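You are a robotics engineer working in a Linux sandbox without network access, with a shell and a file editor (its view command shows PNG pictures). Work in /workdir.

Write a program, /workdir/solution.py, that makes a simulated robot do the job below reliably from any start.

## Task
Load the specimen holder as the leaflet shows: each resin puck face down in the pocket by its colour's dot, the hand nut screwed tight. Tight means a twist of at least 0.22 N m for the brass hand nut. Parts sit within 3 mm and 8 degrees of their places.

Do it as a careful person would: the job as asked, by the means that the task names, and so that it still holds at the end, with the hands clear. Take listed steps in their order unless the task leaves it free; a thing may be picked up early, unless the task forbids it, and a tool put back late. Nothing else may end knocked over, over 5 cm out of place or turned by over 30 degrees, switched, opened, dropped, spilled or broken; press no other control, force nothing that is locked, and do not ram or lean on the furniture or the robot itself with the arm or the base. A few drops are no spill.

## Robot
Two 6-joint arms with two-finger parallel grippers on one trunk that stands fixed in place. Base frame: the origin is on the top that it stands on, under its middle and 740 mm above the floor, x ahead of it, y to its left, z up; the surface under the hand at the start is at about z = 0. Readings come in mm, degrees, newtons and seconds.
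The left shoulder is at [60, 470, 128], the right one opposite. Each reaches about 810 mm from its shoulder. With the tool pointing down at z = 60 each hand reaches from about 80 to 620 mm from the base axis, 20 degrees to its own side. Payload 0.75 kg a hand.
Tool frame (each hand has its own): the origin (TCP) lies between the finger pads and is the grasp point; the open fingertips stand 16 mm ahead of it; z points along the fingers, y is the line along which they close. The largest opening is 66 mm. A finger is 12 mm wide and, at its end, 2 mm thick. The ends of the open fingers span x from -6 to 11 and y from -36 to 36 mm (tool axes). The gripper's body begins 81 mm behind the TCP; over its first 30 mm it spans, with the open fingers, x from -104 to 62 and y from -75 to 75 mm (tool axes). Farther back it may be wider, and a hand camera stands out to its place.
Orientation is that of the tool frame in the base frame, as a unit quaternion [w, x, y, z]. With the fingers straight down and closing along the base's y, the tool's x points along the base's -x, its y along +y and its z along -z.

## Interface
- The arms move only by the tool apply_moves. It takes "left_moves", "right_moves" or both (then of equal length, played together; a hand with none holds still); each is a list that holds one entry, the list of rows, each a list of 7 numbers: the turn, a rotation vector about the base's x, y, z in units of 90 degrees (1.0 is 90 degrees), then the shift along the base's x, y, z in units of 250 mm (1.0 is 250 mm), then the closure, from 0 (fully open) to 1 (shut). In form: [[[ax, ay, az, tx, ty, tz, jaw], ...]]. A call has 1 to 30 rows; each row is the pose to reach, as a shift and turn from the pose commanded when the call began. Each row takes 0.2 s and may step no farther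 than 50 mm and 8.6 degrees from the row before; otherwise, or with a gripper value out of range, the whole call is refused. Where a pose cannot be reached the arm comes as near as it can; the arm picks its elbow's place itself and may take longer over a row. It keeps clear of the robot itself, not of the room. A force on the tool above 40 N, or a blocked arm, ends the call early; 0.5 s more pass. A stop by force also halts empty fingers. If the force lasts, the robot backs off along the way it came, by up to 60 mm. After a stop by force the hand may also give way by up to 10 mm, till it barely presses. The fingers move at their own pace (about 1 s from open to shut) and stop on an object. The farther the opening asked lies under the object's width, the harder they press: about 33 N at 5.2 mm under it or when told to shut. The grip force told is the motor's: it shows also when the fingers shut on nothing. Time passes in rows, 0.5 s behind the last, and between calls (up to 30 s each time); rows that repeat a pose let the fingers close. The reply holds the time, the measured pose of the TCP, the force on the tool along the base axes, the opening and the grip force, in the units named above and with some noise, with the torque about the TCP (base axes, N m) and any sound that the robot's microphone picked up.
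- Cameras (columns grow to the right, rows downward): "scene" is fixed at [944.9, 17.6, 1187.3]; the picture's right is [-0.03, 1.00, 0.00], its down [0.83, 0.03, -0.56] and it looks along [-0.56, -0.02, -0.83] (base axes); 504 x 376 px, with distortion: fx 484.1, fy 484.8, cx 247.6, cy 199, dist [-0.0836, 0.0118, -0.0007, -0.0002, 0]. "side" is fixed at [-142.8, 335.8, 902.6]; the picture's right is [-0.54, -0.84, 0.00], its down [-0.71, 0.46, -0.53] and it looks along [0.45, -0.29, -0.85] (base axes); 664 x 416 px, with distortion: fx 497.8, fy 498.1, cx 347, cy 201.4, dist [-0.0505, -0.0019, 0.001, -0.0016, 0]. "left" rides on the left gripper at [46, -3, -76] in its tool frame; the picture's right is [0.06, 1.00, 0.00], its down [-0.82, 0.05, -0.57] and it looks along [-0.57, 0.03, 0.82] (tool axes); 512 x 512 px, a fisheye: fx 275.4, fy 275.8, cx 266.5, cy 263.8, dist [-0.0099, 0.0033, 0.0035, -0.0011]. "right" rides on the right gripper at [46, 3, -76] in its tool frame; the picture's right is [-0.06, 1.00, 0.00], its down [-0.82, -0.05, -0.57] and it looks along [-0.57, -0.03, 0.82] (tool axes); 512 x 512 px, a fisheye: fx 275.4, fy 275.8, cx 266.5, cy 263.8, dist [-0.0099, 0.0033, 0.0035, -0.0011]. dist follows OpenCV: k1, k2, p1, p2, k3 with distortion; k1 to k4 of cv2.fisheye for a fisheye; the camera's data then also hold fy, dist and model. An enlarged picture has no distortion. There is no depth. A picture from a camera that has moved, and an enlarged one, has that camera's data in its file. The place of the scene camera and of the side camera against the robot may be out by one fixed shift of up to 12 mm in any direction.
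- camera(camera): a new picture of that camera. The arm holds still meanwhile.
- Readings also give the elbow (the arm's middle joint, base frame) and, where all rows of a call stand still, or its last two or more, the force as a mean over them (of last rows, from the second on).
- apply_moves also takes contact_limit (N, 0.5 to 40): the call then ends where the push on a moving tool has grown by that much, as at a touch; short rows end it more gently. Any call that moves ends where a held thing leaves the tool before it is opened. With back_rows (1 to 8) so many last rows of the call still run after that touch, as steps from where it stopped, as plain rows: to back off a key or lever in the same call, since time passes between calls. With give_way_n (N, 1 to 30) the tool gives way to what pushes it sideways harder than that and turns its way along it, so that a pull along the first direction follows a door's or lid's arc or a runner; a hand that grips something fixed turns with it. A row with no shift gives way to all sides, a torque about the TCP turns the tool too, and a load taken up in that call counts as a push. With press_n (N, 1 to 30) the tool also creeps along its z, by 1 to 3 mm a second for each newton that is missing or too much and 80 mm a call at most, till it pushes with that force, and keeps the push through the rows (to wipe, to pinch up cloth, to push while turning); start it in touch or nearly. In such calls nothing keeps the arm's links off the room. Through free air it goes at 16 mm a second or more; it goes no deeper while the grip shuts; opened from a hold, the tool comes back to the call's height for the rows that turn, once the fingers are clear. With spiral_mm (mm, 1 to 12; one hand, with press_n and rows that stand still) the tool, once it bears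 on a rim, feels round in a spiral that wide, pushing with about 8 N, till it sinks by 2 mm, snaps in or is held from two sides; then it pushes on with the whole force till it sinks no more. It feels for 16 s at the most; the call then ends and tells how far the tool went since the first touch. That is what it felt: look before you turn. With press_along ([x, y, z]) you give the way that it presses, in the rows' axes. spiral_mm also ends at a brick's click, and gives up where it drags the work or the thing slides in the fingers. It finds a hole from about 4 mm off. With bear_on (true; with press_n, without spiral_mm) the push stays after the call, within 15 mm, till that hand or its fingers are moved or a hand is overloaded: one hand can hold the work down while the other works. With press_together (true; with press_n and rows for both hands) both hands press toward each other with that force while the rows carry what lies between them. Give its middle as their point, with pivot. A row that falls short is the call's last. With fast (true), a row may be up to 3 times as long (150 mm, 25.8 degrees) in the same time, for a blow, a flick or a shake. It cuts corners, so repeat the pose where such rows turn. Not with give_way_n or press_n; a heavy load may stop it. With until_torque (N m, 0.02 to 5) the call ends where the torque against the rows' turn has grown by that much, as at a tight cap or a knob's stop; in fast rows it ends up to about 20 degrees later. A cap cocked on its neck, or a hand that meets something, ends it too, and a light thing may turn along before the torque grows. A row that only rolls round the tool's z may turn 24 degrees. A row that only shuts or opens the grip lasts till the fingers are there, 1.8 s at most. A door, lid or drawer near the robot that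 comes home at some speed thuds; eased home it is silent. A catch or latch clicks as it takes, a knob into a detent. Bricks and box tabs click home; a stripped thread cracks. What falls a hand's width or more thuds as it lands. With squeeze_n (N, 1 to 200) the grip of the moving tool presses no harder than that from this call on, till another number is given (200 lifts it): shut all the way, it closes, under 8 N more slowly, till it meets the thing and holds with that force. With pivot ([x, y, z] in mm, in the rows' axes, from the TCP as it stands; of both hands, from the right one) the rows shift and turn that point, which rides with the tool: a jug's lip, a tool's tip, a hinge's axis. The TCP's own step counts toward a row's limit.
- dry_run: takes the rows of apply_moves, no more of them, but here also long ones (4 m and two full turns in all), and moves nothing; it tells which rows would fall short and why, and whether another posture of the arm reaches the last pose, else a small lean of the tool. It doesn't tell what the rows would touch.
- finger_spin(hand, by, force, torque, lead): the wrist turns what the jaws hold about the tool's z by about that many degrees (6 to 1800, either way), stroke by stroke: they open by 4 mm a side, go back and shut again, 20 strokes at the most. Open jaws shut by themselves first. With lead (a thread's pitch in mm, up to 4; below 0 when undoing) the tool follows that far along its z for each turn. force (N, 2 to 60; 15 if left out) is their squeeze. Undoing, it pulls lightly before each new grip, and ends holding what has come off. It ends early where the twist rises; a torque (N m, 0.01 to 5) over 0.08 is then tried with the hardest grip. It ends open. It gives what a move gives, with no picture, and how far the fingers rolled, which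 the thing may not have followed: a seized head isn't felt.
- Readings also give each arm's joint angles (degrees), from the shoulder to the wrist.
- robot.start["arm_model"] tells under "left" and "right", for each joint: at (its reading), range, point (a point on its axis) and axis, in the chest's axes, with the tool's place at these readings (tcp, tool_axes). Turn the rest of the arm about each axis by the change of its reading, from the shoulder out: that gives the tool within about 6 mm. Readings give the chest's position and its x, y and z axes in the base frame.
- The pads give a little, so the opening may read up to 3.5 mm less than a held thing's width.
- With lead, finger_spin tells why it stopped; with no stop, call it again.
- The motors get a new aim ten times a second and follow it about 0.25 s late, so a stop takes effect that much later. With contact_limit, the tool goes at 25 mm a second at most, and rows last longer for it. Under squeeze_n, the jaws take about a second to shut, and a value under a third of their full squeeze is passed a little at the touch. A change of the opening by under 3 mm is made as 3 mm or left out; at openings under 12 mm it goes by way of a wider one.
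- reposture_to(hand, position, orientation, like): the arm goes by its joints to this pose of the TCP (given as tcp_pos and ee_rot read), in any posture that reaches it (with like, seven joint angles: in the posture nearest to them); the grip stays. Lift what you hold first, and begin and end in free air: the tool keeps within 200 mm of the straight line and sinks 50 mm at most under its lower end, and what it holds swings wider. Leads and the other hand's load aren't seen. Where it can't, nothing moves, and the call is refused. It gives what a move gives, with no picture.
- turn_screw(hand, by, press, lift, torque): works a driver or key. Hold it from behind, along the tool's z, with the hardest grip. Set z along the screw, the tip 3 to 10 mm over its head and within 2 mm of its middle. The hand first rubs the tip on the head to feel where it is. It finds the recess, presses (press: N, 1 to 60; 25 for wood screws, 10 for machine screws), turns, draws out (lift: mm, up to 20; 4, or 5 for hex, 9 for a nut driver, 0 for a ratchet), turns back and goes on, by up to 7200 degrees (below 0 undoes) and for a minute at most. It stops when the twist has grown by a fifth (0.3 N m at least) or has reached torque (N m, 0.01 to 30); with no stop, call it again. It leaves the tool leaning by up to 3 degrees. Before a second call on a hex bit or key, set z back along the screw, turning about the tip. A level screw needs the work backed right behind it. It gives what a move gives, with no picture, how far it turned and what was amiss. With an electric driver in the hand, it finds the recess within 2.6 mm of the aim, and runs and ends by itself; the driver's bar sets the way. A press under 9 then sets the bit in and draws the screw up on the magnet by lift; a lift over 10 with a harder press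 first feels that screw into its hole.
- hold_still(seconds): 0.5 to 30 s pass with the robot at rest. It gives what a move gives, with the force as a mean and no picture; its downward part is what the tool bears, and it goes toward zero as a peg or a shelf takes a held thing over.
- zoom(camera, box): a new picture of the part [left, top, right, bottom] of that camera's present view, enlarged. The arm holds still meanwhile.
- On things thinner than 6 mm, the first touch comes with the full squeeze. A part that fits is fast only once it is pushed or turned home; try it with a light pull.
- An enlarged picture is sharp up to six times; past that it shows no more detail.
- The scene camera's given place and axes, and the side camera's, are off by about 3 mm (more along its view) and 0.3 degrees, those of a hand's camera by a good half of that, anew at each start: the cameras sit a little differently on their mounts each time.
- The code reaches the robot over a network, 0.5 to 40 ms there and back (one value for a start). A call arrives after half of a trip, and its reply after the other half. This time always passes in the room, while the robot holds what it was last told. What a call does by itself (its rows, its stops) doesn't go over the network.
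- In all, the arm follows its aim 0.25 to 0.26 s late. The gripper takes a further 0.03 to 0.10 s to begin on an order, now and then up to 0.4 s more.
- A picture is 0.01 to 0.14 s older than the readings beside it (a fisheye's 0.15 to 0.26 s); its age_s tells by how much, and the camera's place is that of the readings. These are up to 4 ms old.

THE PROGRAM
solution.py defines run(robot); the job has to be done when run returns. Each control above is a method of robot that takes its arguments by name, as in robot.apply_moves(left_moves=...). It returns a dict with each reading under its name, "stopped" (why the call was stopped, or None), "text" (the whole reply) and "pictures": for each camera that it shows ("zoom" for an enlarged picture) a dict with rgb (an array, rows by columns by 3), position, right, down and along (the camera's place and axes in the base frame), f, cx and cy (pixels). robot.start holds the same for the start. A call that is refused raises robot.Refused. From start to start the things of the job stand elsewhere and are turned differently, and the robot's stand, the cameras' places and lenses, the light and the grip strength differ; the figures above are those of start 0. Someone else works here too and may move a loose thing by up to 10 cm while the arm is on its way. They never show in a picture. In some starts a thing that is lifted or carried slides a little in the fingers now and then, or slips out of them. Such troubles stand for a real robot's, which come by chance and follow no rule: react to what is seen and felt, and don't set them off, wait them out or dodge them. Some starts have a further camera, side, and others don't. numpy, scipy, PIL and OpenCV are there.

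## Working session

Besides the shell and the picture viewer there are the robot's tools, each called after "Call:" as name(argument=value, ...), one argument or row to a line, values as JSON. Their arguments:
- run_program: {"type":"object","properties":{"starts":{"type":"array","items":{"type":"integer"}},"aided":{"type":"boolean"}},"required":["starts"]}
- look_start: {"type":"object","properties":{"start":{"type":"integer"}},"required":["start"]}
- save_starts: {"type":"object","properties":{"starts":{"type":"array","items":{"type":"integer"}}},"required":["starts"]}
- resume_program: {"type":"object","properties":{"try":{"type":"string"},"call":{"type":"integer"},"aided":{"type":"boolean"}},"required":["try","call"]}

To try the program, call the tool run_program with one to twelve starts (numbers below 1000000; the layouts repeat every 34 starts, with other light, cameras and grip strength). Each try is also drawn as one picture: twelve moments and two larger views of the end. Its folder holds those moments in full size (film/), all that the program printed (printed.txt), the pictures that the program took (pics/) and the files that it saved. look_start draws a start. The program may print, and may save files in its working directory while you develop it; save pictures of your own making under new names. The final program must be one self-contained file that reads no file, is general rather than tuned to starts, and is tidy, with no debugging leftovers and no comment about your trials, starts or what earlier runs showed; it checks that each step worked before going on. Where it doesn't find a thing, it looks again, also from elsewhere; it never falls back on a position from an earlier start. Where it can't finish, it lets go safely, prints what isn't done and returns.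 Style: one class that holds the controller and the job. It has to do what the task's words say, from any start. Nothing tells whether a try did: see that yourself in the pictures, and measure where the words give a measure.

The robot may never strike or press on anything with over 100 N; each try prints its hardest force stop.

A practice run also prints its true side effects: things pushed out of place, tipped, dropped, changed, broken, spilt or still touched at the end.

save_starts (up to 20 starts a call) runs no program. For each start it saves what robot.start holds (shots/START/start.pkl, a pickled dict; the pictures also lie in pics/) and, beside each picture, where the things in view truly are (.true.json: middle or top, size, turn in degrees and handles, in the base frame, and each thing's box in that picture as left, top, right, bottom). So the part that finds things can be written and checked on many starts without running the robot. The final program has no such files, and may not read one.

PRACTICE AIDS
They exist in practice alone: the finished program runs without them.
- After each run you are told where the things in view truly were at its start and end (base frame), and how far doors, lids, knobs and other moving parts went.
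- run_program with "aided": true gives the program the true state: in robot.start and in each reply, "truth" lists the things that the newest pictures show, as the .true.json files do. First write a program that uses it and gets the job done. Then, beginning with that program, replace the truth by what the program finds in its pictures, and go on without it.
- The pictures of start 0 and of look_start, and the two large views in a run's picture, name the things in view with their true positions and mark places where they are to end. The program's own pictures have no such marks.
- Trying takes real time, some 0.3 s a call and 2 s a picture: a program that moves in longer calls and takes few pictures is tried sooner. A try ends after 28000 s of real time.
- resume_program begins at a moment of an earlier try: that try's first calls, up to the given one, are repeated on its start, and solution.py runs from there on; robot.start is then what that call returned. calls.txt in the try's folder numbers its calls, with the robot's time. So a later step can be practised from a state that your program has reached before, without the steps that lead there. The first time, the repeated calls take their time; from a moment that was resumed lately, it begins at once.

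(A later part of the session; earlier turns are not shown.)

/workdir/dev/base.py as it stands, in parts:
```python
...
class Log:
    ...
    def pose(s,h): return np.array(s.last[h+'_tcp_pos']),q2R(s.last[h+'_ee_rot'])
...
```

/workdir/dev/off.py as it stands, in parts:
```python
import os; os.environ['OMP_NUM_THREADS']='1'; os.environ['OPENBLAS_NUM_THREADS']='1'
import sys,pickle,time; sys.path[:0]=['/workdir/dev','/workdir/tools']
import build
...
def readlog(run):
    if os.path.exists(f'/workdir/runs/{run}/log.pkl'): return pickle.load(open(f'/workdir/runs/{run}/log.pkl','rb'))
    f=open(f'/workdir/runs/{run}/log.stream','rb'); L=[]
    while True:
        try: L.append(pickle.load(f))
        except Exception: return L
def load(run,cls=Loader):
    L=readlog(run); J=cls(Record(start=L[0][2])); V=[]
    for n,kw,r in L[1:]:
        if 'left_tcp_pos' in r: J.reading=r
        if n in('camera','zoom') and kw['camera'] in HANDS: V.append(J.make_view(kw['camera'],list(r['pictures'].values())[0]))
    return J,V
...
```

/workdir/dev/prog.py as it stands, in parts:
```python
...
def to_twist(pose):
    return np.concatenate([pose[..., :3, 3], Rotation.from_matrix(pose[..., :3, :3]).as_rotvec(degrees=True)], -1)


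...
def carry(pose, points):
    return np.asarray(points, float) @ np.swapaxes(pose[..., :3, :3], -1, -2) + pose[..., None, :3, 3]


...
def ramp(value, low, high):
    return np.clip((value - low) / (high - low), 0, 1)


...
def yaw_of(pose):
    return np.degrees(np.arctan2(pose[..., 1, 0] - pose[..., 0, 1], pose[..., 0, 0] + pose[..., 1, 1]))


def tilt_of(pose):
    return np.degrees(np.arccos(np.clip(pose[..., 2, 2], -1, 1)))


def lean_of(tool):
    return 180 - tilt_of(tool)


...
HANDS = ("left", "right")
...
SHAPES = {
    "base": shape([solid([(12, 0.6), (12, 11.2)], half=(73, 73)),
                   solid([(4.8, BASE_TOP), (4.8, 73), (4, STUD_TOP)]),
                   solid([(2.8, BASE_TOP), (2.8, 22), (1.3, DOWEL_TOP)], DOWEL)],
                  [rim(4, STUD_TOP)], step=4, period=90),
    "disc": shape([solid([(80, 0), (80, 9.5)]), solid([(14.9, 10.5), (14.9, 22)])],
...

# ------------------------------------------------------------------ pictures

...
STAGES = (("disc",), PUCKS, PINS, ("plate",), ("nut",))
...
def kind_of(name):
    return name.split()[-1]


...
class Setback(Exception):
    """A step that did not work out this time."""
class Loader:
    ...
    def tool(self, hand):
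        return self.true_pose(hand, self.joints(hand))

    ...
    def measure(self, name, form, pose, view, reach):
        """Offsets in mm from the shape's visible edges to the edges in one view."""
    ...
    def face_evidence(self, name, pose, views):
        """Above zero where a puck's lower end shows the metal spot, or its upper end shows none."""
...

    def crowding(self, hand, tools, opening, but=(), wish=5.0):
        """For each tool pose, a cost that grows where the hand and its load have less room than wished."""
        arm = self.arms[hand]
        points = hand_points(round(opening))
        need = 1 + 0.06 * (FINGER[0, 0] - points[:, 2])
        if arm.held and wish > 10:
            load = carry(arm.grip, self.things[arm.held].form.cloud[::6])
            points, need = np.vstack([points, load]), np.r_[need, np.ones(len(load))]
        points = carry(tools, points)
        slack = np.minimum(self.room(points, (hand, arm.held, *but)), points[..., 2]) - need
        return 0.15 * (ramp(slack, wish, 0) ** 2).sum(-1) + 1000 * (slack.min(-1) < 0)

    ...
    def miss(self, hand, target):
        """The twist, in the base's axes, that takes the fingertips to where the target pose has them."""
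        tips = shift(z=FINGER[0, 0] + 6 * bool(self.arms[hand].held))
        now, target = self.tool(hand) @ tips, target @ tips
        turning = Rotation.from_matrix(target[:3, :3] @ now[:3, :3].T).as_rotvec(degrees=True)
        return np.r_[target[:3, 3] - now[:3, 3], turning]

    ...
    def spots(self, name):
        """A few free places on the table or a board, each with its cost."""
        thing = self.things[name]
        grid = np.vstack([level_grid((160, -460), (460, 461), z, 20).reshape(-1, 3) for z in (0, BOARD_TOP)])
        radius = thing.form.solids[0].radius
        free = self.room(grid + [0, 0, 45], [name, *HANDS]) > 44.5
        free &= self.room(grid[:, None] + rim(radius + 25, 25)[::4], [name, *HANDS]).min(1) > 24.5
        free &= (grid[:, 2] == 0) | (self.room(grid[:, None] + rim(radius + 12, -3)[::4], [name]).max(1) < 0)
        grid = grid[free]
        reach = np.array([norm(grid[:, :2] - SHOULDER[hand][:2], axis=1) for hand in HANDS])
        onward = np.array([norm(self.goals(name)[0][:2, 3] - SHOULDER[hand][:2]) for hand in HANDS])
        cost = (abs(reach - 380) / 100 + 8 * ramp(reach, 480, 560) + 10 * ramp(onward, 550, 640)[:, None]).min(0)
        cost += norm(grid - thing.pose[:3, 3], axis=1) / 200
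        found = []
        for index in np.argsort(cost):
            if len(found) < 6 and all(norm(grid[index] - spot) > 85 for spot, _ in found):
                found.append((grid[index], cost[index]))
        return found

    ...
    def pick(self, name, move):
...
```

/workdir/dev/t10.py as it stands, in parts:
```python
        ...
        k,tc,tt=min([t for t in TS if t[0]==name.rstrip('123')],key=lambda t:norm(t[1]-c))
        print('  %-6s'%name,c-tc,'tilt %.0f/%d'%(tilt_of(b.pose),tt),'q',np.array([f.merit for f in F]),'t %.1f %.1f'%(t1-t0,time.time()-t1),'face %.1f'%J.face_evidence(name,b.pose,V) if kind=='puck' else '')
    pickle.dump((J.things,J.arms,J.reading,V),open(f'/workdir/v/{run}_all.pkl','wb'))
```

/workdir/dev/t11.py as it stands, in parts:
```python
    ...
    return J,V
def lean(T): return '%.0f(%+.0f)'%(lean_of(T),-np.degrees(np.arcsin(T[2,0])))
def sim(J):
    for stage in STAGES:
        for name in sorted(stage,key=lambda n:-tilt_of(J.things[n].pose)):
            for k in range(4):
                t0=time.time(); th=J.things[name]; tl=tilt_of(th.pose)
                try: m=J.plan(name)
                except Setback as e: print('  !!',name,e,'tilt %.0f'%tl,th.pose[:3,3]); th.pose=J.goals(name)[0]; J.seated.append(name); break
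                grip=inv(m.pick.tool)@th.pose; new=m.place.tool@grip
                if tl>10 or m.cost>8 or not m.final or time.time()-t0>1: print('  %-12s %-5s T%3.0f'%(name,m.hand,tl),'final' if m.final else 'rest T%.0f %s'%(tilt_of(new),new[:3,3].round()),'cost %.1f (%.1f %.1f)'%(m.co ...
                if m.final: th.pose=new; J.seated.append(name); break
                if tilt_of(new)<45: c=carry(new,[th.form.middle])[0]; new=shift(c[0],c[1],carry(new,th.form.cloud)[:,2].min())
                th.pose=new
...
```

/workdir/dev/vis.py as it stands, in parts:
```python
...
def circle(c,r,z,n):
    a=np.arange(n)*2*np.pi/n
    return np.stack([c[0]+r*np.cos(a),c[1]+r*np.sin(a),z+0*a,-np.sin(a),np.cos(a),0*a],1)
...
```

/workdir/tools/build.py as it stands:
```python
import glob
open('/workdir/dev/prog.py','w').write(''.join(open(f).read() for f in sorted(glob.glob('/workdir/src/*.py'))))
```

```bash
cd /workdir; python3 - <<'E'
def sub(f,a,b,n=1):
    s=open(f).read(); assert a in s,(f,a); open(f,'w').write(s.replace(a,b,n))
sub('src/f_motion.py','''        return 0.15 * (ramp(slack, wish, 0) ** 2).sum(-1) + 1000 * (slack.min(-1) < 0)''','''        return (0.06 * (2 + need) * ramp(slack / (wish + 1.5 * need), 1, 0) ** 2).sum(-1) + 1000 * (slack.min(-1) < 0)''')
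sub('src/f_motion.py','but=(), wish=5.0','but=(), wish=3.0')
sub('src/g_plan.py','''        cost += norm(grid - thing.pose[:3, 3], axis=1) / 200
''','''        cost += norm(grid - thing.pose[:3, 3], axis=1) / 200 + 4 * ramp(grid[:, 0], 240, 160)
''')
E
cat > dev/wrap.py <<'E'
import os; os.environ['OMP_NUM_THREADS']='1'; os.environ['OPENBLAS_NUM_THREADS']='1'
import sys,pickle,time,traceback,copy; sys.path[:0]=['/workdir/dev','/workdir/tools']
from prog import *
cv2.setNumThreads(1)
np.set_printoptions(precision=1,suppress=True,linewidth=170)
try: START=int(os.getcwd().split('start')[-1].split('_')[0])
except Exception: START=0
def overlay(J,v,scale=1,names=None,extra=()):
    im=cv2.resize(v.rgb[...,::-1],None,fx=scale,fy=scale,interpolation=cv2.INTER_CUBIC)
    for c in cv2.findContours(v.clear,cv2.RETR_LIST,cv2.CHAIN_APPROX_SIMPLE)[0]: cv2.polylines(im,[(c*scale).astype(int)],True,(0,120,0))
    for n,f,p in [(n,t.form,t.pose) for n,t in J.things.items() if t.kind not in('hand','trunk','leaflet') and (names is None or n in names)]+list(extra):
        m=Loader.measure(J,n,f,p,v,1)
        if m:
            for u in (m.pixels+.5)*scale-.5: cv2.circle(im,(int(round(u[0])),int(round(u[1]))),1,(255,0,255),-1)
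    return im
class Logged(Loader):
    def __init__(s,robot):
        s.logf=open('log.stream','wb'); pickle.dump(('start',{},robot.start),s.logf); s.n=0; s.txt=open('dbg.txt','w',buffering=1); s.tr=None; super().__init__(robot)
    def call(s,c,**kw):
        s.n+=1
        try: r=super().call(c,**kw)
        except Exception as e: s.say('REFUSED',c,e); raise
        pickle.dump((c,kw,r),s.logf); s.logf.flush()
        if r.get('stopped'): s.say('STOPPED',c,r['stopped'])
        for k in r:
            if 'sound' in k or 'heard' in k: s.say('SOUND',k,r[k])
        return r
    def say(s,*a): print('[%d t%.0f cpu%.0f]'%(s.n,s.reading['time'],time.process_time()),*a,file=s.txt)
    def state(s):
        d={k:v for k,v in vars(s).items() if k not in('robot','logf','txt','tr','reading')}
        d['things']={n:Record(**{**vars(t),'form':None}) for n,t in s.things.items()}
        d['reading']={k:v for k,v in s.reading.items() if k not in('pictures','arm_model')}
        return d
    def save(s,tag=''):
        os.makedirs('st',exist_ok=True); pickle.dump(s.state(),open('st/%04d%s.pkl'%(s.n,tag),'wb'))
    def restore(s,f):
        d=pickle.load(open(f,'rb')); d.pop('reading'); vars(s).update(d)
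        for t in s.things.values(): t.form=SHAPES[t.kind]
    def picture(s,*a,**k):
        v=super().picture(*a,**k); v.n=s.n; return v
    def draw(s,name,pose,views,tag):
        os.makedirs('ov',exist_ok=True)
        for v in views: cv2.imwrite('ov/%04d_%s_%s.jpg'%(v.n,name.replace(' ',''),tag),overlay(s,v,names=[],extra=[(name,SHAPES[kind_of(name)],pose)]))
    def dump(s,tag,*a):
        os.makedirs('st',exist_ok=True); pickle.dump((s.state(),a),open('st/%04d_%s.pkl'%(s.n,tag),'wb'))
    def survey(s):
        super().survey(); s.say('survey',*[s.arms[h].error for h in HANDS])
        for n,t in s.things.items(): s.say('   ',n,t.pose[:3,3],'yaw %.0f T%.0f'%(yaw_of(t.pose),tilt_of(t.pose)))
        s.save()
    def work_on(s,name):
        s.say('== work_on',name); s.save(); return super().work_on(name)
    def track(s,name,views):
        old=s.things[name].pose.copy(); s.last=None; ok=super().track(name,views); f=s.last
        s.say('track',name,ok,'q%.2f sh%.2f'%(f.quality,f.share),to_twist(inv(old)@f.pose)); s.draw(name,f.pose,views,'track'); return ok
    def fit(s,*a,**k):
        s.last=super().fit(*a,**k); return s.last
    def refit(s,name,pose,views,*a):
        s.dump('refit',name,pose,views,*a); f=super().refit(name,pose,views,*a); s.last=None
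        s.say('refit',name,'q%.2f sh%.2f'%(f.quality,f.share),f.pose[:3,3]-pose[:3,3],to_twist(inv(pose)@f.pose)[3:],'T%.1f'%tilt_of(f.pose)); s.draw(name,f.pose,views,'refit'); return f
    def examine(s,name,kind,colour,seed,views):
        close=len(views)<5
        if close: s.dump('exam',name,kind,colour,seed,views)
        f=super().examine(name,kind,colour,seed,views); s.last=None
        if close and hasattr(f,'pose'):
            s.say('examine',name,'m%.2f q%.2f'%(f.merit,f.quality),carry(f.pose,[SHAPES[kind].middle])[0]-seed,'T%.0f'%tilt_of(f.pose),'face %.1f'%s.face_evidence(name,f.pose,views) if kind=='puck' else ''); s.draw(name,f.pose,views,'exam')
        return f
    def plan(s,name):
        m=super().plan(name); L=lambda T:'%.0f(%+.0f)'%(lean_of(T),-np.degrees(np.arcsin(T[2,0])))
        s.say('plan',m.hand,'final' if m.final else 'rest %s'%m.place.tool[:3,3],'cost %.1f (%.1f %.1f)'%(m.cost,m.pick.cost,m.place.cost),'lean',L(m.pick.tool),L(m.place.tool),'open',m.pick.opening,m.place.opening); return m
    def nudge(s,hand,tw):
        super().nudge(hand,tw)
        if s.tr is not None: s.tr[1].append(np.r_[s.miss(hand,s.tr[0]),tw[2],s.reading[hand+'_force']])
    def lower(s,hand,target,*a,**k):
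        s.tr=(target,[np.r_[s.miss(hand,target),0,s.reading[hand+'_force']]])
        try: h=super().lower(hand,target,*a,**k)
        finally:
            tr=np.array(s.tr[1]); s.tr=None; open('lower.txt','a').write('[%d] %s %s %s\n%s\n'%(s.n,hand,a,k,tr))
        s.say('lower',a,k,'n%d'%len(tr),'end %.1f'%h,tr[-1][:6]); return h
    def set_fingers(s,hand,o):
        r=super().set_fingers(hand,o)
        if o==0: s.say('shut',r,s.reading[hand+'_gripper_force'])
        return r
    def confirm(s,name,views):
        super().confirm(name,views); s.say('confirm',name,name in s.seated)
E
cat > solution.py <<'E'
import sys; sys.path[:0]=['/workdir/dev']
from wrap import *
def run(robot):
    J=Logged(robot)
    try:
        J.survey()
        for stage in STAGES[:4]:
            for name in stage:
                for k in range(3):
                    try: J.work_on(name)
                    except Setback as e:
                        J.say('SETBACK',e)
                        if k: raise
                    if name in J.seated: break
                else: raise Setback('gave up')
        J.save()
    except Exception: J.say(traceback.format_exc())
E
python3 tools/build.py
```

```text
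(no output)
```

Call:
run_program(
  starts=[3,8,12],
)

```text
start 3: the program ran to its end; ended at 466 s after 353 calls; force stops 0; side effects: none; picture: runs/013_start3/film.png
truly, at the start (base frame, mm): levelling plate middle [286.0, -26.0, 38.0], turned -86.0 degrees; silver pocket disc middle [385.0, 182.0, 30.0], turned -90.0 degrees; brass drive pin middle [441.0, 294.0, 29.0], turned -90.0 degrees; brass drive pin middle [386.0, 293.0, 29.0], turned -90.0 degrees; brass drive pin middle [331.0, 293.0, 29.0], turned -90.0 degrees; red resin puck middle [242.0, -262.0, 30.0], turned -87.0 degrees; yellow resin puck middle [269.0, 122.0, 30.0], turned 52.0 degrees; green resin puck middle [159.0, 300.0, 12.0], turned -134.0 degrees; blue resin puck middle [238.0, -195.0, 30.0], turned -87.0 degrees; black resin puck middle [247.0, 190.0, 30.0], turned 94.0 degrees; white resin puck middle [246.0, -330.0, 30.0], turned -87.0 degrees; blue pressure plate middle [370.0, -227.0, 28.0], turned -87.0 degrees; brass hand nut middle [358.0, -346.0, 26.0], turned -22.0 degrees; grey specimen holder board middle [346.0, 206.0, 9.0], turned -90.0 degrees; beige specimen holder board middle [333.0, -257.0, 9.0], turned -87.0 degrees; specimen holder leaflet middle [591.0, -15.0, 133.0], turned -91.0 degrees
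truly, at the end (base frame, mm): levelling plate middle [286.0, -26.0, 38.0], turned -86.0 degrees; silver pocket disc middle [285.0, -26.0, 24.0], turned -86.0 degrees; brass drive pin middle [441.0, 294.0, 29.0], turned -90.0 degrees; brass drive pin middle [386.0, 293.0, 29.0], turned -90.0 degrees; brass drive pin middle [331.0, 293.0, 29.0], turned -90.0 degrees; red resin puck middle [290.0, -78.0, 24.0], turned -77.0 degrees; yellow resin puck middle [332.0, -49.0, 24.0], turned 57.0 degrees; green resin puck middle [159.0, 300.0, 12.0], turned -134.0 degrees; blue resin puck middle [238.0, -195.0, 30.0], turned -87.0 degrees; black resin puck middle [247.0, 190.0, 30.0], turned 94.0 degrees; white resin puck middle [246.0, -330.0, 30.0], turned -87.0 degrees; blue pressure plate middle [370.0, -227.0, 28.0], turned -87.0 degrees; brass hand nut middle [358.0, -346.0, 26.0], turned -22.0 degrees; grey specimen holder board middle [346.0, 206.0, 9.0], turned -90.0 degrees; beige specimen holder board middle [333.0, -257.0, 9.0], turned -87.0 degrees; yellow polishing cloth middle [100.0, -733.0, 19.0], its own corners [[45.0, -735.0, 1.0], [100.0, -815.0, 1.0], [151.0, -812.0, 5.0], [89.0, -594.0, 1.0]], 27% lying open

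start 8: the program ran to its end; ended at 388 s after 288 calls; force stops 0; side effects: none; picture: runs/013_start8/film.png
truly, at the start (base frame, mm): levelling plate middle [352.0, -6.0, 38.0], turned -162.0 degrees; silver pocket disc middle [373.0, 201.0, 30.0], turned -90.0 degrees; brass drive pin middle [430.0, 312.0, 29.0], turned -90.0 degrees; brass drive pin middle [385.0, 343.0, 20.0], turned -122.0 degrees; brass drive pin middle [320.0, 312.0, 29.0], turned -90.0 degrees; red resin puck middle [239.0, -259.0, 30.0], turned -88.0 degrees; yellow resin puck middle [243.0, 157.0, 30.0], turned -90.0 degrees; green resin puck middle [161.0, 254.0, 12.0], turned 172.0 degrees; blue resin puck middle [248.0, -167.0, 30.0], turned -154.0 degrees; black resin puck middle [243.0, 225.0, 30.0], turned -90.0 degrees; white resin puck middle [264.0, -339.0, 30.0], turned 15.0 degrees; blue pressure plate middle [367.0, -226.0, 28.0], turned -88.0 degrees; brass hand nut middle [366.0, -362.0, 26.0], turned 117.0 degrees; specimen holder leaflet middle [597.0, 12.0, 133.0], turned -92.0 degrees; beige specimen holder board middle [331.0, -255.0, 9.0], turned -88.0 degrees; grey specimen holder board middle [335.0, 225.0, 9.0], turned -90.0 degrees
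truly, at the end (base frame, mm): levelling plate middle [352.0, -6.0, 38.0], turned -162.0 degrees; silver pocket disc middle [352.0, -6.0, 24.0], turned -163.0 degrees; brass drive pin middle [430.0, 312.0, 29.0], turned -90.0 degrees; brass drive pin middle [385.0, 343.0, 20.0], turned -122.0 degrees; brass drive pin middle [320.0, 312.0, 29.0], turned -90.0 degrees; red resin puck middle [302.0, -22.0, 24.0], turned -70.0 degrees; yellow resin puck middle [340.0, -56.0, 24.0], turned -103.0 degrees; green resin puck middle [161.0, 254.0, 12.0], turned 172.0 degrees; blue resin puck middle [248.0, -167.0, 30.0], turned -154.0 degrees; black resin puck middle [243.0, 225.0, 30.0], turned -90.0 degrees; white resin puck middle [264.0, -339.0, 30.0], turned 15.0 degrees; blue pressure plate middle [367.0, -226.0, 28.0], turned -88.0 degrees; brass hand nut middle [366.0, -362.0, 26.0], turned 117.0 degrees; grey specimen holder board middle [335.0, 225.0, 9.0], turned -90.0 degrees; beige specimen holder board middle [331.0, -255.0, 9.0], turned -88.0 degrees; yellow polishing cloth middle [100.0, -733.0, 19.0], its own corners [[45.0, -735.0, 1.0], [100.0, -815.0, 1.0], [151.0, -812.0, 5.0], [89.0, -594.0, 1.0]], 27% lying open

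start 12: the program ran to its end; ended at 338 s after 237 calls; force stops 0; side effects: none; picture: runs/013_start12/film.png
truly, at the start (base frame, mm): levelling plate middle [292.0, -4.0, 38.0], turned -88.0 degrees; silver pocket disc middle [373.0, 201.0, 30.0], turned -90.0 degrees; brass drive pin middle [466.0, 310.0, 20.0], turned 124.0 degrees; brass drive pin middle [326.0, 341.0, 20.0], turned -168.0 degrees; brass drive pin middle [320.0, 312.0, 29.0], turned -90.0 degrees; red resin puck middle [248.0, -252.0, 30.0], turned -91.0 degrees; yellow resin puck middle [243.0, 157.0, 30.0], turned -90.0 degrees; green resin puck middle [152.0, 261.0, 12.0], turned -2.0 degrees; blue resin puck middle [240.0, -174.0, 30.0], turned 133.0 degrees; black resin puck middle [243.0, 225.0, 30.0], turned -90.0 degrees; white resin puck middle [247.0, -320.0, 30.0], turned -91.0 degrees; blue pressure plate middle [373.0, -197.0, 28.0], turned 2.0 degrees; brass hand nut middle [329.0, -338.0, 26.0], turned -118.0 degrees; grey specimen holder board middle [335.0, 225.0, 9.0], turned -90.0 degrees; beige specimen holder board middle [340.0, -253.0, 9.0], turned -91.0 degrees; specimen holder leaflet middle [595.0, 17.0, 133.0], turned -88.0 degrees
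truly, at the end (base frame, mm): levelling plate middle [292.0, -4.0, 38.0], turned -88.0 degrees; silver pocket disc middle [292.0, -5.0, 24.0], turned -89.0 degrees; brass drive pin middle [466.0, 310.0, 20.0], turned 124.0 degrees; brass drive pin middle [326.0, 341.0, 20.0], turned -168.0 degrees; brass drive pin middle [320.0, 312.0, 29.0], turned -90.0 degrees; red resin puck middle [294.0, -57.0, 24.0], turned -89.0 degrees; yellow resin puck middle [243.0, 157.0, 30.0], turned -90.0 degrees; green resin puck middle [152.0, 261.0, 12.0], turned -2.0 degrees; blue resin puck middle [240.0, -174.0, 30.0], turned 133.0 degrees; black resin puck middle [243.0, 225.0, 30.0], turned -90.0 degrees; white resin puck middle [247.0, -320.0, 30.0], turned -91.0 degrees; blue pressure plate middle [373.0, -197.0, 28.0], turned 2.0 degrees; brass hand nut middle [329.0, -338.0, 26.0], turned -118.0 degrees; grey specimen holder board middle [335.0, 225.0, 9.0], turned -90.0 degrees; beige specimen holder board middle [340.0, -253.0, 9.0], turned -91.0 degrees; specimen holder leaflet middle [595.0, 17.0, 133.0], turned -88.0 degrees
```

```bash
cd /workdir; tail -n +20 runs/013_start3/dbg.txt | cut -c1-200; for s in 8 12; do echo; tail -n 22 runs/013_start$s/dbg.txt | cut -c1-200; done
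```

```text
[38 t73 cpu26]     third pin [441.5 295.4   8. ] yaw 0 T1
[38 t73 cpu26] == work_on disc
[42 t103 cpu26] track disc True q0.72 sh1.82 [-0.2 -0.3  0.4  0.   0.1 -0. ]
[42 t103 cpu27] plan left final cost 1.0 (0.3 0.2) lean 10(+10) 10(+10) open 48.0 48.0
[44 t108 cpu27] refit disc q0.80 sh0.86 [ 0.2 -0.1 -0.1] [-0.1 -0.  -0. ] T0.1
[57 t120 cpu27] lower () {'entry': 15, 'tolerance': 0.8} n13 end -3.0 [ 1.6 -1.5  3.  -0.3 -0.3  0. ]
[58 t121 cpu27] shut 28.8 33.2
[65 t138 cpu28] track base True q0.90 sh0.96 [-0.6 -0.  -0.1  0.  -0.1 -0.1]
[65 t138 cpu28] refit disc q0.70 sh1.48 [-1.  -0.8  0.2] [ 0.  -0.4 -0.1] T0.6
[78 t149 cpu28] lower (63,) {'guided': True} n14 end 41.2 [  0.5  -0.4 -44.1   0.2   0.2  -0.1]
[83 t158 cpu28] track base True q0.94 sh1.02 [-0.4  0.   0.2 -0.1 -0.   0.1]
[83 t158 cpu28] refit disc q0.46 sh1.60 [ 0.9 -0.1 -0.8] [ 0.5  0.5 -0.3] T0.6
[94 t167 cpu28] lower (63,) {'guided': True} n12 end 53.3 [ -0.5   0.  -55.8   0.5   0.4  -0.6]
[99 t175 cpu29] track base True q0.93 sh1.01 [-0.2 -0.2  0.2 -0.  -0.   0.1]
[99 t175 cpu29] refit disc q0.62 sh1.58 [-2.2  0.6 -0.3] [-0.6  0.1  0.3] T0.7
[123 t194 cpu29] lower (63,) {'guided': True} n25 end 53.1 [  1.3  -0.3 -54.3   0.   -0.1  -0.5]
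[128 t203 cpu29] track base True q0.94 sh1.01 [ 0.2  0.  -0.2  0.   0.  -0.1]
[128 t203 cpu29] refit disc q0.59 sh1.58 [ 1.6 -0.4 -0.1] [ 0.2  0.3 -0.2] T0.8
[128 t203 cpu29] SETBACK it does not go in
[128 t203 cpu29] == work_on disc
[133 t212 cpu30] track base True q0.95 sh0.99 [-0.   0.1  0.2 -0.   0.   0. ]
[133 t212 cpu30] refit disc q0.66 sh1.59 [-0.1 -0.7  2.6] [-0.1 -0.3  0.2] T1.2
[145 t221 cpu30] lower (63,) {'guided': True} n13 end 41.6 [  0.3   0.4 -42.7   0.3   0.3  -0.1]
[150 t231 cpu30] track base True q0.94 sh1.02 [-0.  -0.3 -0.1 -0.  -0.1 -0. ]
[150 t231 cpu30] refit disc q0.52 sh1.59 [ 0.1  0.4 -1.8] [ 0.2  0.3 -0.2] T0.6
[185 t257 cpu30] lower (63,) {'guided': True} n36 end 0.4 [-0.7  0.4 -0.1 -0.  -0.   0.2]
[190 t266 cpu31] refit disc q0.83 sh0.83 [0.6 0.  0.1] [0.1 0.2 0.2] T0.1
[190 t266 cpu31] confirm disc True
[190 t266 cpu31] == work_on red puck
[195 t279 cpu31] examine red puck m0.83 q0.83 [-0.1  0.9  0.2] T2 face 1.0
[195 t279 cpu32] plan right final cost 0.4 (0.0 0.1) lean 2(-1) 0(-0) open 48.0 37.0
[197 t284 cpu32] refit red puck q0.77 sh1.00 [ 0.1 -0.2 -0.2] [-0.4 -0.3  0. ] T1.7
[209 t294 cpu32] lower () {'entry': 15, 'tolerance': 0.8} n12 end 0.9 [ 0.4  0.4 -0.9  0.  -0.1  0.2]
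[210 t295 cpu32] shut 28.4 33.4
[213 t300 cpu32] track disc True q0.85 sh0.50 [ 0.1  0.3 -0.5  0.1  0.1  0.2]
[213 t300 cpu32] refit red puck q0.97 sh0.48 [-0.1 -0.3  0.8] [ 1.8 -2.4 -0. ] T3.0
[218 t306 cpu32] lower () {'tolerance': 1.5} n6 end -0.2 [ 0.8  0.8  0.2  0.1 -0.2 -0.1]
[219 t306 cpu32] track disc True q0.80 sh0.45 [ 0.1 -0.   0.1 -0.   0.   0.1]
[219 t306 cpu32] refit red puck q0.92 sh0.48 [ 0.4  0.2 -0.9] [-3.4  1.5  0. ] T3.9
[223 t309 cpu32] lower (10,) {'guided': True} n5 end 1.0 [ 0.1  0.4 -1.   0.7 -0.3  0.1]
[227 t314 cpu32] track disc True q0.72 sh0.65 [ 0.1  0.1 -0.  -0.   0.  -0.3]
[227 t314 cpu32] refit red puck q0.90 sh0.80 [-1.2 -0.7  2.2] [-0.3  1.  -0. ] T1.1
[227 t314 cpu32] confirm red puck False
[227 t314 cpu32] == work_on red puck
[231 t320 cpu33] examine red puck m0.84 q0.84 [-1.  -0.6 -0.2] T2 face 1.1
[231 t320 cpu33] plan right final cost 0.5 (0.1 0.1) lean 2(+1) 0(+0) open 48.0 48.0
[233 t325 cpu33] refit red puck q0.85 sh0.79 [-0.3  0.6  1.1] [-0.1 -0.1 -0. ] T1.7
[251 t340 cpu33] lower () {'entry': 15, 'tolerance': 0.8} n18 end 0.8 [-0.2 -0.2 -0.8  0.  -0.1  0.1]
[252 t342 cpu33] shut 28.6 32.6
[255 t346 cpu34] track disc True q0.86 sh0.52 [ 0.2 -0.3 -0.3  0.  -0.1  0. ]
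[255 t346 cpu34] refit red puck q0.96 sh0.55 [ 0.5  0.  -1.5] [ 0.  -1.7 -0. ] T1.8
[262 t353 cpu34] lower () {'tolerance': 1.5} n8 end -0.5 [ 0.6  0.2  0.5  0.3 -0.2  0.1]
[263 t353 cpu34] track disc True q0.78 sh0.47 [-0.2 -0.1  0.3  0.   0.   0. ]
[263 t353 cpu34] refit red puck q0.90 sh0.54 [ 0.1 -0.4 -0.2] [-0.5 -0.2  0. ] T0.7
[272 t360 cpu34] lower (10,) {'guided': True} n10 end 0.7 [-0.1  0.3 -0.7 -0.  -0.1  0.1]
[276 t365 cpu34] track disc True q0.74 sh0.62 [ 0.1  0.2 -0.1 -0.   0.  -0.1]
[276 t365 cpu34] refit red puck q0.88 sh0.80 [0.5 0.6 1. ] [ 1.4  2.  -0. ] T2.5
[276 t365 cpu34] confirm red puck True
[276 t365 cpu34] == work_on yellow puck
[281 t378 cpu35] examine yellow puck m0.87 q0.87 [ 0.8 -0.8  0.3] T2 face 1.1
[281 t378 cpu36] plan left final cost 1.8 (0.2 0.8) lean 13(+13) 15(+15) open 48.0 37.0
[283 t384 cpu36] refit yellow puck q0.87 sh1.00 [ 0.2  1.  -0.2] [ 0.2 -0.1 -0. ] T2.0
[299 t398 cpu36] lower () {'entry': 15, 'tolerance': 0.8} n16 end 11.2 [  0.9  -2.6 -10.3  -0.4  -0.2  -0.2]
[299 t398 cpu36] SETBACK the fingers did not get down beside it
[299 t398 cpu36] == work_on yellow puck
[304 t405 cpu37] examine yellow puck m0.28 q0.34 [-1.2  0.9 -0.3] T126 face 0.9
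[310 t417 cpu38] examine yellow puck m0.88 q0.88 [ 0.1  1.3 -6.1] T2 face 1.7
[310 t417 cpu39] plan left final cost 1.8 (0.2 0.8) lean 14(+14) 15(+15) open 48.0 37.0
[312 t425 cpu39] refit yellow puck q0.89 sh1.00 [ 0.7 -0.2  0. ] [ 0.4  0.  -0. ] T1.9
[322 t434 cpu39] lower () {'entry': 15, 'tolerance': 0.8} n10 end 0.1 [ 0.3 -0.1 -0.1 -0.1 -0.3  0.2]
[323 t435 cpu39] shut 28.6 33.6
[326 t440 cpu39] track disc True q0.73 sh0.59 [ 0.1  0.4  0.5 -0.  -0.1  0.5]
[326 t440 cpu39] refit yellow puck q0.97 sh0.55 [-0. -1. -0.] [ 0.2 -0.7  0. ] T0.9
[333 t447 cpu39] lower () {'tolerance': 1.5} n8 end -0.2 [-0.7 -1.4  0.2  0.  -0.1 -0.1]
[334 t447 cpu39] track disc True q0.67 sh0.35 [0.1 0.1 0.4 0.1 0.  0.4]
[334 t447 cpu39] refit yellow puck q0.95 sh0.56 [ 0.1  0.1 -0.1] [ 0.   0.3 -0. ] T0.4
[345 t455 cpu39] lower (10,) {'guided': True} n12 end -0.1 [-0.   0.9  0.1 -0.3 -0.1  0.1]
[349 t460 cpu39] track disc True q0.70 sh0.46 [-0.6 -0.1  0.1 -0.1 -0.  -0.2]
[349 t460 cpu39] refit yellow puck q0.84 sh0.77 [-0.5 -0.2  1.1] [ 0.4 -1.2 -0. ] T1.3
[349 t460 cpu39] confirm yellow puck True
[349 t460 cpu39] == work_on green puck
[351 t464 cpu40] SETBACK the left hand stopped: left hand out of reach, approached as far as the arm can
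[351 t464 cpu40] == work_on green puck
[353 t466 cpu40] SETBACK the left hand stopped: left hand out of reach, approached as far as the arm can
[353 t466 cpu40] Traceback (most recent call last):
  File "solution.py", line 10, in run
    try: J.work_on(name)
         ~~~~~~~~~^^^^^^
  File "/workdir/dev/wrap.py", line 51, in work_on
    s.say('== work_on',name); s.save(); return super().work_on(name)
                                               ~~~~~~~~~~~~~~~^^^^^^
  File "/workdir/dev/prog.py", line 1426, in work_on
    self.locate(name)
    ~~~~~~~~~~~^^^^^^
  File "/workdir/dev/prog.py", line 1310, in locate
    views = self.look(hand, centre, 45, 2 if tilt_of(thing.pose) < 10 else 3)
  File "/workdir/dev/prog.py", line 1095, in look
    self.travel(hand, tools[best])
    ~~~~~~~~~~~^^^^^^^^^^^^^^^^^^^
  File "/workdir/dev/prog.py", line 1001, in travel
    self.follow(hand, arc(hop, int(20 * pace) + 3))
    ~~~~~~~~~~~^^^^^^^^^^^^^^^^^^^^^^^^^^^^^^^^^^^^
  File "/workdir/dev/prog.py", line 973, in follow
    self.send(hand, np.vstack([commands, commands[-1]]))
    ~~~~~~~~~^^^^^^^^^^^^^^^^^^^^^^^^^^^^^^^^^^^^^^^^^^^
  File "/workdir/dev/prog.py", line 965, in send
    raise Setback(f"the {hand} hand stopped: {trouble}")
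prog.Setback: the left hand stopped: left hand out of reach, approached as far as the arm can


         ~~~~~~~~~^^^^^^
  File "/workdir/dev/wrap.py", line 51, in work_on
    s.say('== work_on',name); s.save(); return super().work_on(name)
                                               ~~~~~~~~~~~~~~~^^^^^^
  File "/workdir/dev/prog.py", line 1426, in work_on
    self.locate(name)
    ~~~~~~~~~~~^^^^^^
  File "/workdir/dev/prog.py", line 1310, in locate
    views = self.look(hand, centre, 45, 2 if tilt_of(thing.pose) < 10 else 3)
  File "/workdir/dev/prog.py", line 1095, in look
    self.travel(hand, tools[best])
    ~~~~~~~~~~~^^^^^^^^^^^^^^^^^^^
  File "/workdir/dev/prog.py", line 1001, in travel
    self.follow(hand, arc(hop, int(20 * pace) + 3))
    ~~~~~~~~~~~^^^^^^^^^^^^^^^^^^^^^^^^^^^^^^^^^^^^
  File "/workdir/dev/prog.py", line 973, in follow
    self.send(hand, np.vstack([commands, commands[-1]]))
    ~~~~~~~~~^^^^^^^^^^^^^^^^^^^^^^^^^^^^^^^^^^^^^^^^^^^
  File "/workdir/dev/prog.py", line 965, in send
    raise Setback(f"the {hand} hand stopped: {trouble}")
prog.Setback: the left hand stopped: left hand out of reach, approached as far as the arm can


         ~~~~~~~~~^^^^^^
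  File "/workdir/dev/wrap.py", line 51, in work_on
    s.say('== work_on',name); s.save(); return super().work_on(name)
                                               ~~~~~~~~~~~~~~~^^^^^^
  File "/workdir/dev/prog.py", line 1426, in work_on
    self.locate(name)
    ~~~~~~~~~~~^^^^^^
  File "/workdir/dev/prog.py", line 1313, in locate
    views = self.look(hand, centre, None, 3, CLOSE + [-30, 0, 70])
  File "/workdir/dev/prog.py", line 1095, in look
    self.travel(hand, tools[best])
    ~~~~~~~~~~~^^^^^^^^^^^^^^^^^^^
  File "/workdir/dev/prog.py", line 1001, in travel
    self.follow(hand, arc(hop, int(20 * pace) + 3))
    ~~~~~~~~~~~^^^^^^^^^^^^^^^^^^^^^^^^^^^^^^^^^^^^
  File "/workdir/dev/prog.py", line 973, in follow
    self.send(hand, np.vstack([commands, commands[-1]]))
    ~~~~~~~~~^^^^^^^^^^^^^^^^^^^^^^^^^^^^^^^^^^^^^^^^^^^
  File "/workdir/dev/prog.py", line 965, in send
    raise Setback(f"the {hand} hand stopped: {trouble}")
prog.Setback: the left hand stopped: left hand out of reach, approached as far as the arm can
```

```bash
cd /workdir; head -125 runs/013_start3/lower.txt; for s in 8 12; do echo; grep -E "lower|SETB|confirm" runs/013_start$s/dbg.txt | cut -c1-140; done
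```

```text
[57] left () {'entry': 15, 'tolerance': 0.8}
[[  0.4  -0.5 -44.3   0.1  -0.3  -0.4   0.    4.7  -3.5  -0.3]
 [ -1.1   0.2 -39.1   0.6   0.6  -0.1 -14.4   1.5  -0.8   3. ]
 [ -0.2  -0.9 -29.3   0.8   0.9   0.1 -11.6  -0.2  -1.2   2.3]
 [  0.1  -0.5 -23.2   0.5   0.5  -0.1  -6.2   1.   -0.5   2.1]
 [  0.2  -1.4 -18.4   0.2   0.1  -0.1  -3.   -1.7   2.6   0.6]
 [  1.6  -0.5 -15.6  -0.   -0.1   0.   -0.2  -3.3   3.8   0.4]
 [  0.7   0.3 -16.2  -0.   -0.1   0.    1.3  -4.3   3.8  -0.3]
 [  0.7   0.3 -13.9  -0.3  -0.4   0.   -3.   -3.3   4.2  -0.4]
 [ -0.7   1.4 -12.   -0.   -0.1   0.   -3.   -1.7   1.2   0.5]
 [ -1.6   2.2  -9.1   0.3   0.2  -0.   -5.   -0.1  -1.3   3. ]
 [ -0.2   1.   -5.5   0.3   0.2  -0.1  -5.    0.6  -0.6   2.2]
 [  0.3   0.1  -1.2   0.3   0.4   0.1  -3.6   0.4   0.    1.5]
 [  1.6  -1.5   3.   -0.3  -0.3   0.   -1.   -4.3   3.5   0.9]]
[78] left (63,) {'guided': True}
[[  2.9   1.7 -73.1  -0.5  -0.4   0.2   0.   -1.    4.6  -5.2]
 [  1.6   2.7 -72.9  -0.   -0.2   0.1  -3.9   0.2  -1.   -2.2]
 [ -0.4  -0.5 -63.8  -0.5   0.2  -0.3  -3.8   2.1  -2.2  -3.5]
 [ -0.2  -0.7 -63.7  -0.5   0.1  -0.2   1.2  -0.7   2.4  -4.4]
 [ -0.   -0.6 -63.3  -0.4  -0.3   0.2   1.2   3.   -5.3  -2.7]
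 [ -0.9   1.3 -62.7   0.   -0.1  -0.1  -3.    2.4  -4.6  -1.3]
 [  0.2  -0.4 -59.3  -0.2  -0.3  -0.2   1.7   4.   -9.3  -3.7]
 [  0.2  -0.5 -56.9  -0.2  -0.3  -0.3  -5.    2.5  -7.2  -1.7]
 [  0.4  -0.3 -51.1  -0.1   0.3   0.1  -5.    2.7  -6.9  -2.4]
 [  0.4  -0.3 -47.5   0.2   0.1   0.2  -5.    2.6  -6.2  -2.7]
 [  0.4  -0.6 -43.4   0.5   0.2   0.3  -5.    2.8  -7.8  -1.7]
 [  0.4  -0.7 -43.1   0.4   0.2  -0.1  -5.    1.5  -2.4  -1.4]
 [  0.2  -0.2 -41.2   0.6   0.2  -0.1  -5.    1.3  -3.8  -1.8]
 [  0.5  -0.4 -44.1   0.2   0.2  -0.1   9.9  -2.3   4.2  -5.5]]
[94] left (63,) {'guided': True}
[[  0.5  -0.5 -76.2  -0.7   0.2   0.4   0.    1.1  -2.9  -6.7]
 [  0.3   0.3 -73.2  -0.6   0.3   0.4  -5.6   4.1 -12.2  -4.3]
 [  0.8   1.8 -72.3   0.    0.1   0.2  -3.9   4.4  -8.3  -2.8]
 [  0.8   0.6 -67.4  -0.1   0.    0.2  -3.4   3.8  -9.5  -3.7]
 [ -0.4  -0.1 -66.9  -0.   -0.    0.1  -0.8   4.8 -10.3  -3.3]
 [ -0.3  -0.2 -63.3  -0.   -0.    0.1  -3.    5.1 -10.   -3.6]
 [ -0.6   0.3 -63.2   0.3   0.1   0.1  -3.    2.4  -8.5  -3.2]
 [ -0.5   0.2 -60.4   0.3   0.1   0.   -3.    3.9  -9.   -2.8]
 [ -0.6   0.3 -56.9   0.5   0.1   0.   -5.    4.4  -8.8  -2.9]
 [ -0.3   0.1 -54.    0.6   0.1   0.   -5.    4.8  -9.6  -3.8]
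 [ -0.4   0.3 -53.3   0.6   0.2  -0.4  -5.   -0.3  -1.8  -3.3]
 [ -0.5   0.  -55.8   0.5   0.4  -0.6   9.    0.2   0.8  -8.4]]
[123] left (63,) {'guided': True}
[[  2.5  -0.7 -75.8   0.   -0.6  -1.1   0.    1.9  -3.3  -6.4]
 [  1.8  -0.3 -76.7   0.2  -0.4  -0.5  -5.4  -0.2  -0.1  -5. ]
 [  0.6   2.1 -76.2   0.8  -0.2  -0.1  -5.9   1.   -3.3  -3. ]
 [  0.2   0.9 -70.7   0.7  -0.1   0.1  -5.6   1.1  -5.7  -2.9]
 [ -0.3  -0.3 -68.1   0.6  -0.2  -0.1  -2.6   2.2  -7.1  -3.4]
 [ -0.7  -0.5 -67.8   0.5  -0.1  -0.1  -3.    1.2  -3.7  -2.4]
 [ -2.1  -1.2 -67.8   0.2   0.3  -0.1  -1.   -1.3   4.4  -4.3]
 [  0.5  -0.4 -67.7   0.2   0.3  -0.1  -1.   -2.4   5.9  -5. ]
 [ -0.2   0.5 -67.8   0.4   0.4  -0.2  -3.    0.3   0.4  -1.9]
 [  0.7   1.1 -63.8   0.2   0.2   0.4  -3.   -1.7   5.   -3.9]
 [  0.8   1.  -63.6   0.2   0.2   0.4   1.2   0.4  -1.2  -2.7]
 [  1.    0.  -63.5  -0.1   0.    0.1   1.3  -0.2   0.5  -3.2]
 [  1.3  -1.6 -63.2  -0.4  -0.1  -0.    1.4  -1.5   3.6  -5.6]
 [ -0.   -1.6 -65.2  -0.3  -0.   -0.1   1.6  -0.5  -0.2  -3.7]
 [ -0.5  -1.1 -65.3  -0.2   0.1  -0.1   0.5  -3.    7.   -6.3]
 [ -1.1   0.  -67.2  -0.    0.1  -0.1   0.4  -3.3   9.   -5.7]
 [ -1.1   0.  -67.2  -0.    0.1  -0.1  -0.7  -3.8   7.3  -6.1]
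 [ -1.1   0.1 -67.2  -0.    0.1  -0.1  -0.7  -1.1   2.2  -3.9]
 [ -0.1   1.5 -63.7   0.4   0.1   0.2  -3.    1.3  -2.3  -2.2]
 [  0.3   0.2 -61.9   0.2  -0.2   0.2   1.3   1.3  -3.5  -3.8]
 [  0.8   0.  -61.2   0.2  -0.2   0.2  -3.    1.5  -3.5  -2.6]
 [  0.5   0.9 -60.5   0.5  -0.    0.2  -5.   -0.1  -0.8   2.9]
 [  0.7   0.3 -57.2   0.4  -0.    0.2  -5.   -0.2  -0.8  -2.2]
 [  0.3  -0.1 -53.1   0.4  -0.   -0.4  -5.    1.    0.3  -0.8]
 [  1.3  -0.3 -54.3   0.   -0.1  -0.5   7.2  -3.7   8.   -5.5]]
[145] left (63,) {'guided': True}
[[  2.8  -3.1 -70.7  -0.8  -0.9  -0.2   0.   -0.3   0.   -2.2]
 [  1.8  -2.3 -68.5  -0.8  -0.8  -0.2  -2.6  -3.3   6.9  -5.2]
 [  0.5   0.  -65.5  -0.7  -0.7  -0.2  -1.4  -3.9   8.3  -6.1]
 [ -2.    3.4 -65.6   0.2  -0.2  -0.    0.2   0.8  -3.4  -2.7]
 [ -0.7   1.5 -62.1  -0.2  -0.1  -0.    0.2   2.1  -6.1  -2.7]
 [ -0.8   0.6 -60.1  -0.4  -0.2   0.1   1.7   3.9 -10.7  -3.5]
 [  0.    0.6 -56.5  -0.2  -0.1   0.2  -5.    3.5  -7.9  -2.6]
 [  0.1   0.6 -53.5  -0.1  -0.1   0.1  -5.    1.3  -6.2  -3.1]
 [  0.2   0.7 -49.2   0.1   0.    0.2  -5.    2.4  -7.7  -2.8]
 [  0.    0.7 -43.9   0.3   0.   -0.1  -5.    3.4  -8.1  -2.2]
 [ -0.5   0.6 -42.2   0.4   0.4  -0.1  -5.    1.7  -4.3  -1.9]
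 [ -0.4   0.7 -41.6   0.4   0.4  -0.1  -5.   -0.6  -0.7  -1.5]
 [  0.3   0.4 -42.7   0.3   0.3  -0.1   9.5  -0.2   0.7  -8.6]]
[185] left (63,) {'guided': True}
[[  0.4  -0.9 -73.7  -0.7   0.1  -0.1   0.    1.1  -4.4  -6.7]
 [ -0.1   1.4 -74.6  -0.1   0.3   0.3  -4.2   4.7  -7.7  -4.6]
 [  0.5   1.9 -71.7   0.1   0.2   0.3  -4.8   3.9  -8.5  -2.8]
 [  1.5   0.4 -66.4  -0.1   0.    0.1  -3.2   5.3 -10.1  -3.2]
 [ -0.5  -0.7 -66.3  -0.   -0.   -0.1  -0.2   3.3  -8.7  -4.3]
 [ -0.6  -0.6 -65.5   0.1  -0.   -0.1  -0.2   4.   -9.5  -3.6]
 [ -0.5  -0.7 -65.6   0.1  -0.   -0.1   0.3   0.6  -1.3  -5.8]
 [ -0.5  -0.7 -65.8   0.1  -0.   -0.1   0.2   0.5  -1.7  -6.7]
 [  0.   -0.7 -65.8   0.1  -0.1  -0.3   0.1   0.8  -0.4  -6.5]
 [ -0.1   1.2 -66.    0.5   0.2  -0.1  -3.    3.6  -7.7  -3.1]
 [  0.3   1.2 -65.7   0.4   0.1   0.3   0.    2.6  -4.8  -4.1]
 [  1.1  -1.2 -65.6  -0.3   0.1   0.1   0.1   0.1   1.5  -6. ]
 [  1.   -0.4 -67.2  -0.1   0.    0.1   0.2  -3.    5.3  -7.5]
 [  1.   -0.3 -67.4  -0.1   0.    0.1  -0.7  -2.8   2.9  -5.6]
 [  0.6   0.5 -68.6   0.1   0.2   0.3  -0.8  -1.6   6.2  -5.8]
 [ -0.7   1.1 -69.4   0.3   0.3   0.2  -3.   -1.2   1.6  -2.6]
 [ -0.4   1.4 -66.7   0.6   0.1   0.   -1.8   1.1  -3.2  -2.7]
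 [ -0.6   1.  -66.5   0.6   0.    0.   -0.4   1.3  -3.5  -2.6]
 [ -0.6   0.7 -66.2   0.4  -0.    0.   -3.    0.2  -0.3  -3.2]
 [  0.3  -1.  -62.    0.2  -0.1   0.1  -3.    1.6  -4.7  -2.7]
 [ -0.1  -0.1 -61.4   0.5   0.1   0.1  -3.    1.5  -2.8  -1.8]
 [ -0.3   0.  -59.1   0.5   0.1  -0.3  -5.    1.1  -0.6  -1.4]
 [ -0.1   0.2 -54.8   0.4   0.3  -0.1  -5.    0.4  -1.7  -0.2]
 [ -0.3   0.2 -49.8   0.1   0.2  -0.1  -5.   -0.6   1.6  -2.4]
 [ -0.1   0.4 -45.2   0.1   0.1   0.   -5.    0.7  -1.3  -2.6]
 [ -0.1   0.4 -41.1   0.1   0.2   0.   -5.    1.2  -1.7  -0.7]
 [ -0.4   0.3 -35.8  -0.    0.1   0.1  -5.    0.   -0.8  -1.6]
 [ -0.3   0.4 -30.1  -0.3  -0.    0.1  -5.    0.4  -1.4  -2.3]
 [ -0.3   0.6 -24.6  -0.3  -0.1   0.1  -5.    0.2  -0.4  -1. ]
 [ -0.6   0.4 -17.5   0.    0.1  -0.1  -5.    2.   -4.8  -2.6]
 [ -0.2   0.4 -14.5   0.   -0.2  -0.1  -5.   -0.2  -0.8  -1.7]
 [ -0.5   0.6 -10.    0.   -0.2   0.1  -5.    1.1  -1.1  -1.8]
 [ -0.6   0.2  -5.   -0.1  -0.2   0.2  -5.   -0.1  -0.8  -1.4]
 [ -0.8   0.6  -1.7   0.1  -0.1  -0.   -3.3   0.   -0.6  -0.9]
 [ -0.9   0.7  -0.4   0.1  -0.1  -0.2  -1.3   0.2  -2.7   0.6]
 [ -0.7   0.4  -0.1  -0.   -0.    0.2   3.9   0.2  -1.6  -4.1]]
[209] right () {'entry': 15, 'tolerance': 0.8}
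[[ -1.    0.  -45.3   0.2   0.1  -0.2   0.    2.    2.4  -1.1]
 [ -1.1   0.3 -35.   -0.4   0.9  -0.1 -15.    0.8   0.3   2.7]
 [  0.8   0.3 -26.6  -0.5   0.8  -0.3  -9.3   0.1   0.4   2.5]
 [  1.5  -0.7 -20.7  -0.1   0.1  -0.   -4.7   0.2   0.7   1.8]
 [ -0.2   0.2 -19.4  -0.2   0.2   0.2  -1.5  -0.2   0.7   3.1]

[61 t124 cpu27] lower () {'entry': 15, 'tolerance': 0.8} n17 end -0.8 [ 1.2 -2.3  0.9 -0.5 -0.1 -0.2]
[80 t152 cpu28] lower (63,) {'guided': True} n12 end 38.8 [ -0.3   0.1 -38.9   0.1   0.1   0.1]
[118 t186 cpu28] lower (63,) {'guided': True} n34 end 54.7 [  0.2  -0.6 -54.3  -0.3  -0.2  -0.2]
[134 t203 cpu29] lower (63,) {'guided': True} n12 end 51.5 [  1.5  -0.6 -51.8   0.1  -0.1   0.2]
[139 t212 cpu29] SETBACK it does not go in
[168 t238 cpu30] lower (63,) {'guided': True} n25 end 1.1 [-0.9  0.2 -1.   0.1  0.2  0. ]
[173 t250 cpu30] confirm disc True
[197 t281 cpu31] lower () {'entry': 15, 'tolerance': 0.8} n17 end 0.2 [ 1.  -0.1 -0.1  0.2 -0.  -0.3]
[207 t293 cpu32] lower () {'tolerance': 1.5} n7 end 0.0 [ 0.1 -0.8 -0.   0.1 -0.2 -0.1]
[217 t300 cpu32] lower (10,) {'guided': True} n10 end -0.2 [-0.3  0.3  0.2  0.1 -0.   0.2]
[221 t305 cpu32] confirm red puck True
[248 t339 cpu34] lower () {'entry': 15, 'tolerance': 0.8} n20 end -0.7 [ 0.2 -0.6  1.1 -0.1 -0.2  0.1]
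[259 t353 cpu34] lower () {'tolerance': 1.5} n8 end 0.9 [-0.5 -0.3 -0.9 -0.1  0.1  0. ]
[275 t364 cpu34] lower (10,) {'guided': True} n16 end 0.2 [-0.1  0.4 -0.2  0.2  0.2  0. ]
[279 t369 cpu34] confirm yellow puck True
[286 t387 cpu36] SETBACK the left hand stopped: left hand out of reach, approached as far as the arm can
[288 t388 cpu36] SETBACK the left hand stopped: left hand out of reach, approached as far as the arm can

[54 t115 cpu28] lower () {'entry': 15, 'tolerance': 0.8} n10 end -0.2 [-0.1  0.2  0.2  0.1  0.1  0. ]
[74 t142 cpu28] lower (63,) {'guided': True} n13 end 26.8 [ -0.1   0.2 -27.7  -0.    0.1  -0.1]
[109 t175 cpu29] lower (63,) {'guided': True} n31 end 44.0 [ -1.2   1.  -43.5   0.1   0.1   0. ]
[114 t184 cpu29] SETBACK it does not sit in the fingers as it should
[130 t203 cpu30] lower (63,) {'guided': True} n12 end 19.6 [ -0.1   0.2 -21.    0.3   0.3  -0.1]
[159 t230 cpu30] lower (63,) {'guided': True} n25 end -0.9 [ 0.5 -0.   0.9 -0.   0.1 -0. ]
[165 t242 cpu30] confirm disc True
[182 t268 cpu31] lower () {'entry': 15, 'tolerance': 0.8} n10 end 1.0 [-0.9 -0.1 -1.   0.  -0.   0.3]
[191 t279 cpu32] lower () {'tolerance': 1.5} n6 end 0.6 [ 0.8  0.8 -0.6  0.2  0.  -0.2]
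[214 t295 cpu32] lower (10,) {'guided': True} n23 end 1.3 [ 1.1  1.5 -1.9  0.5  0.1 -0.2]
[218 t301 cpu32] confirm red puck True
[227 t321 cpu33] SETBACK the left hand stopped: left hand out of reach, approached as far as the arm can
[237 t338 cpu34] SETBACK the left hand stopped: left hand out of reach, approached as far as the arm can
```

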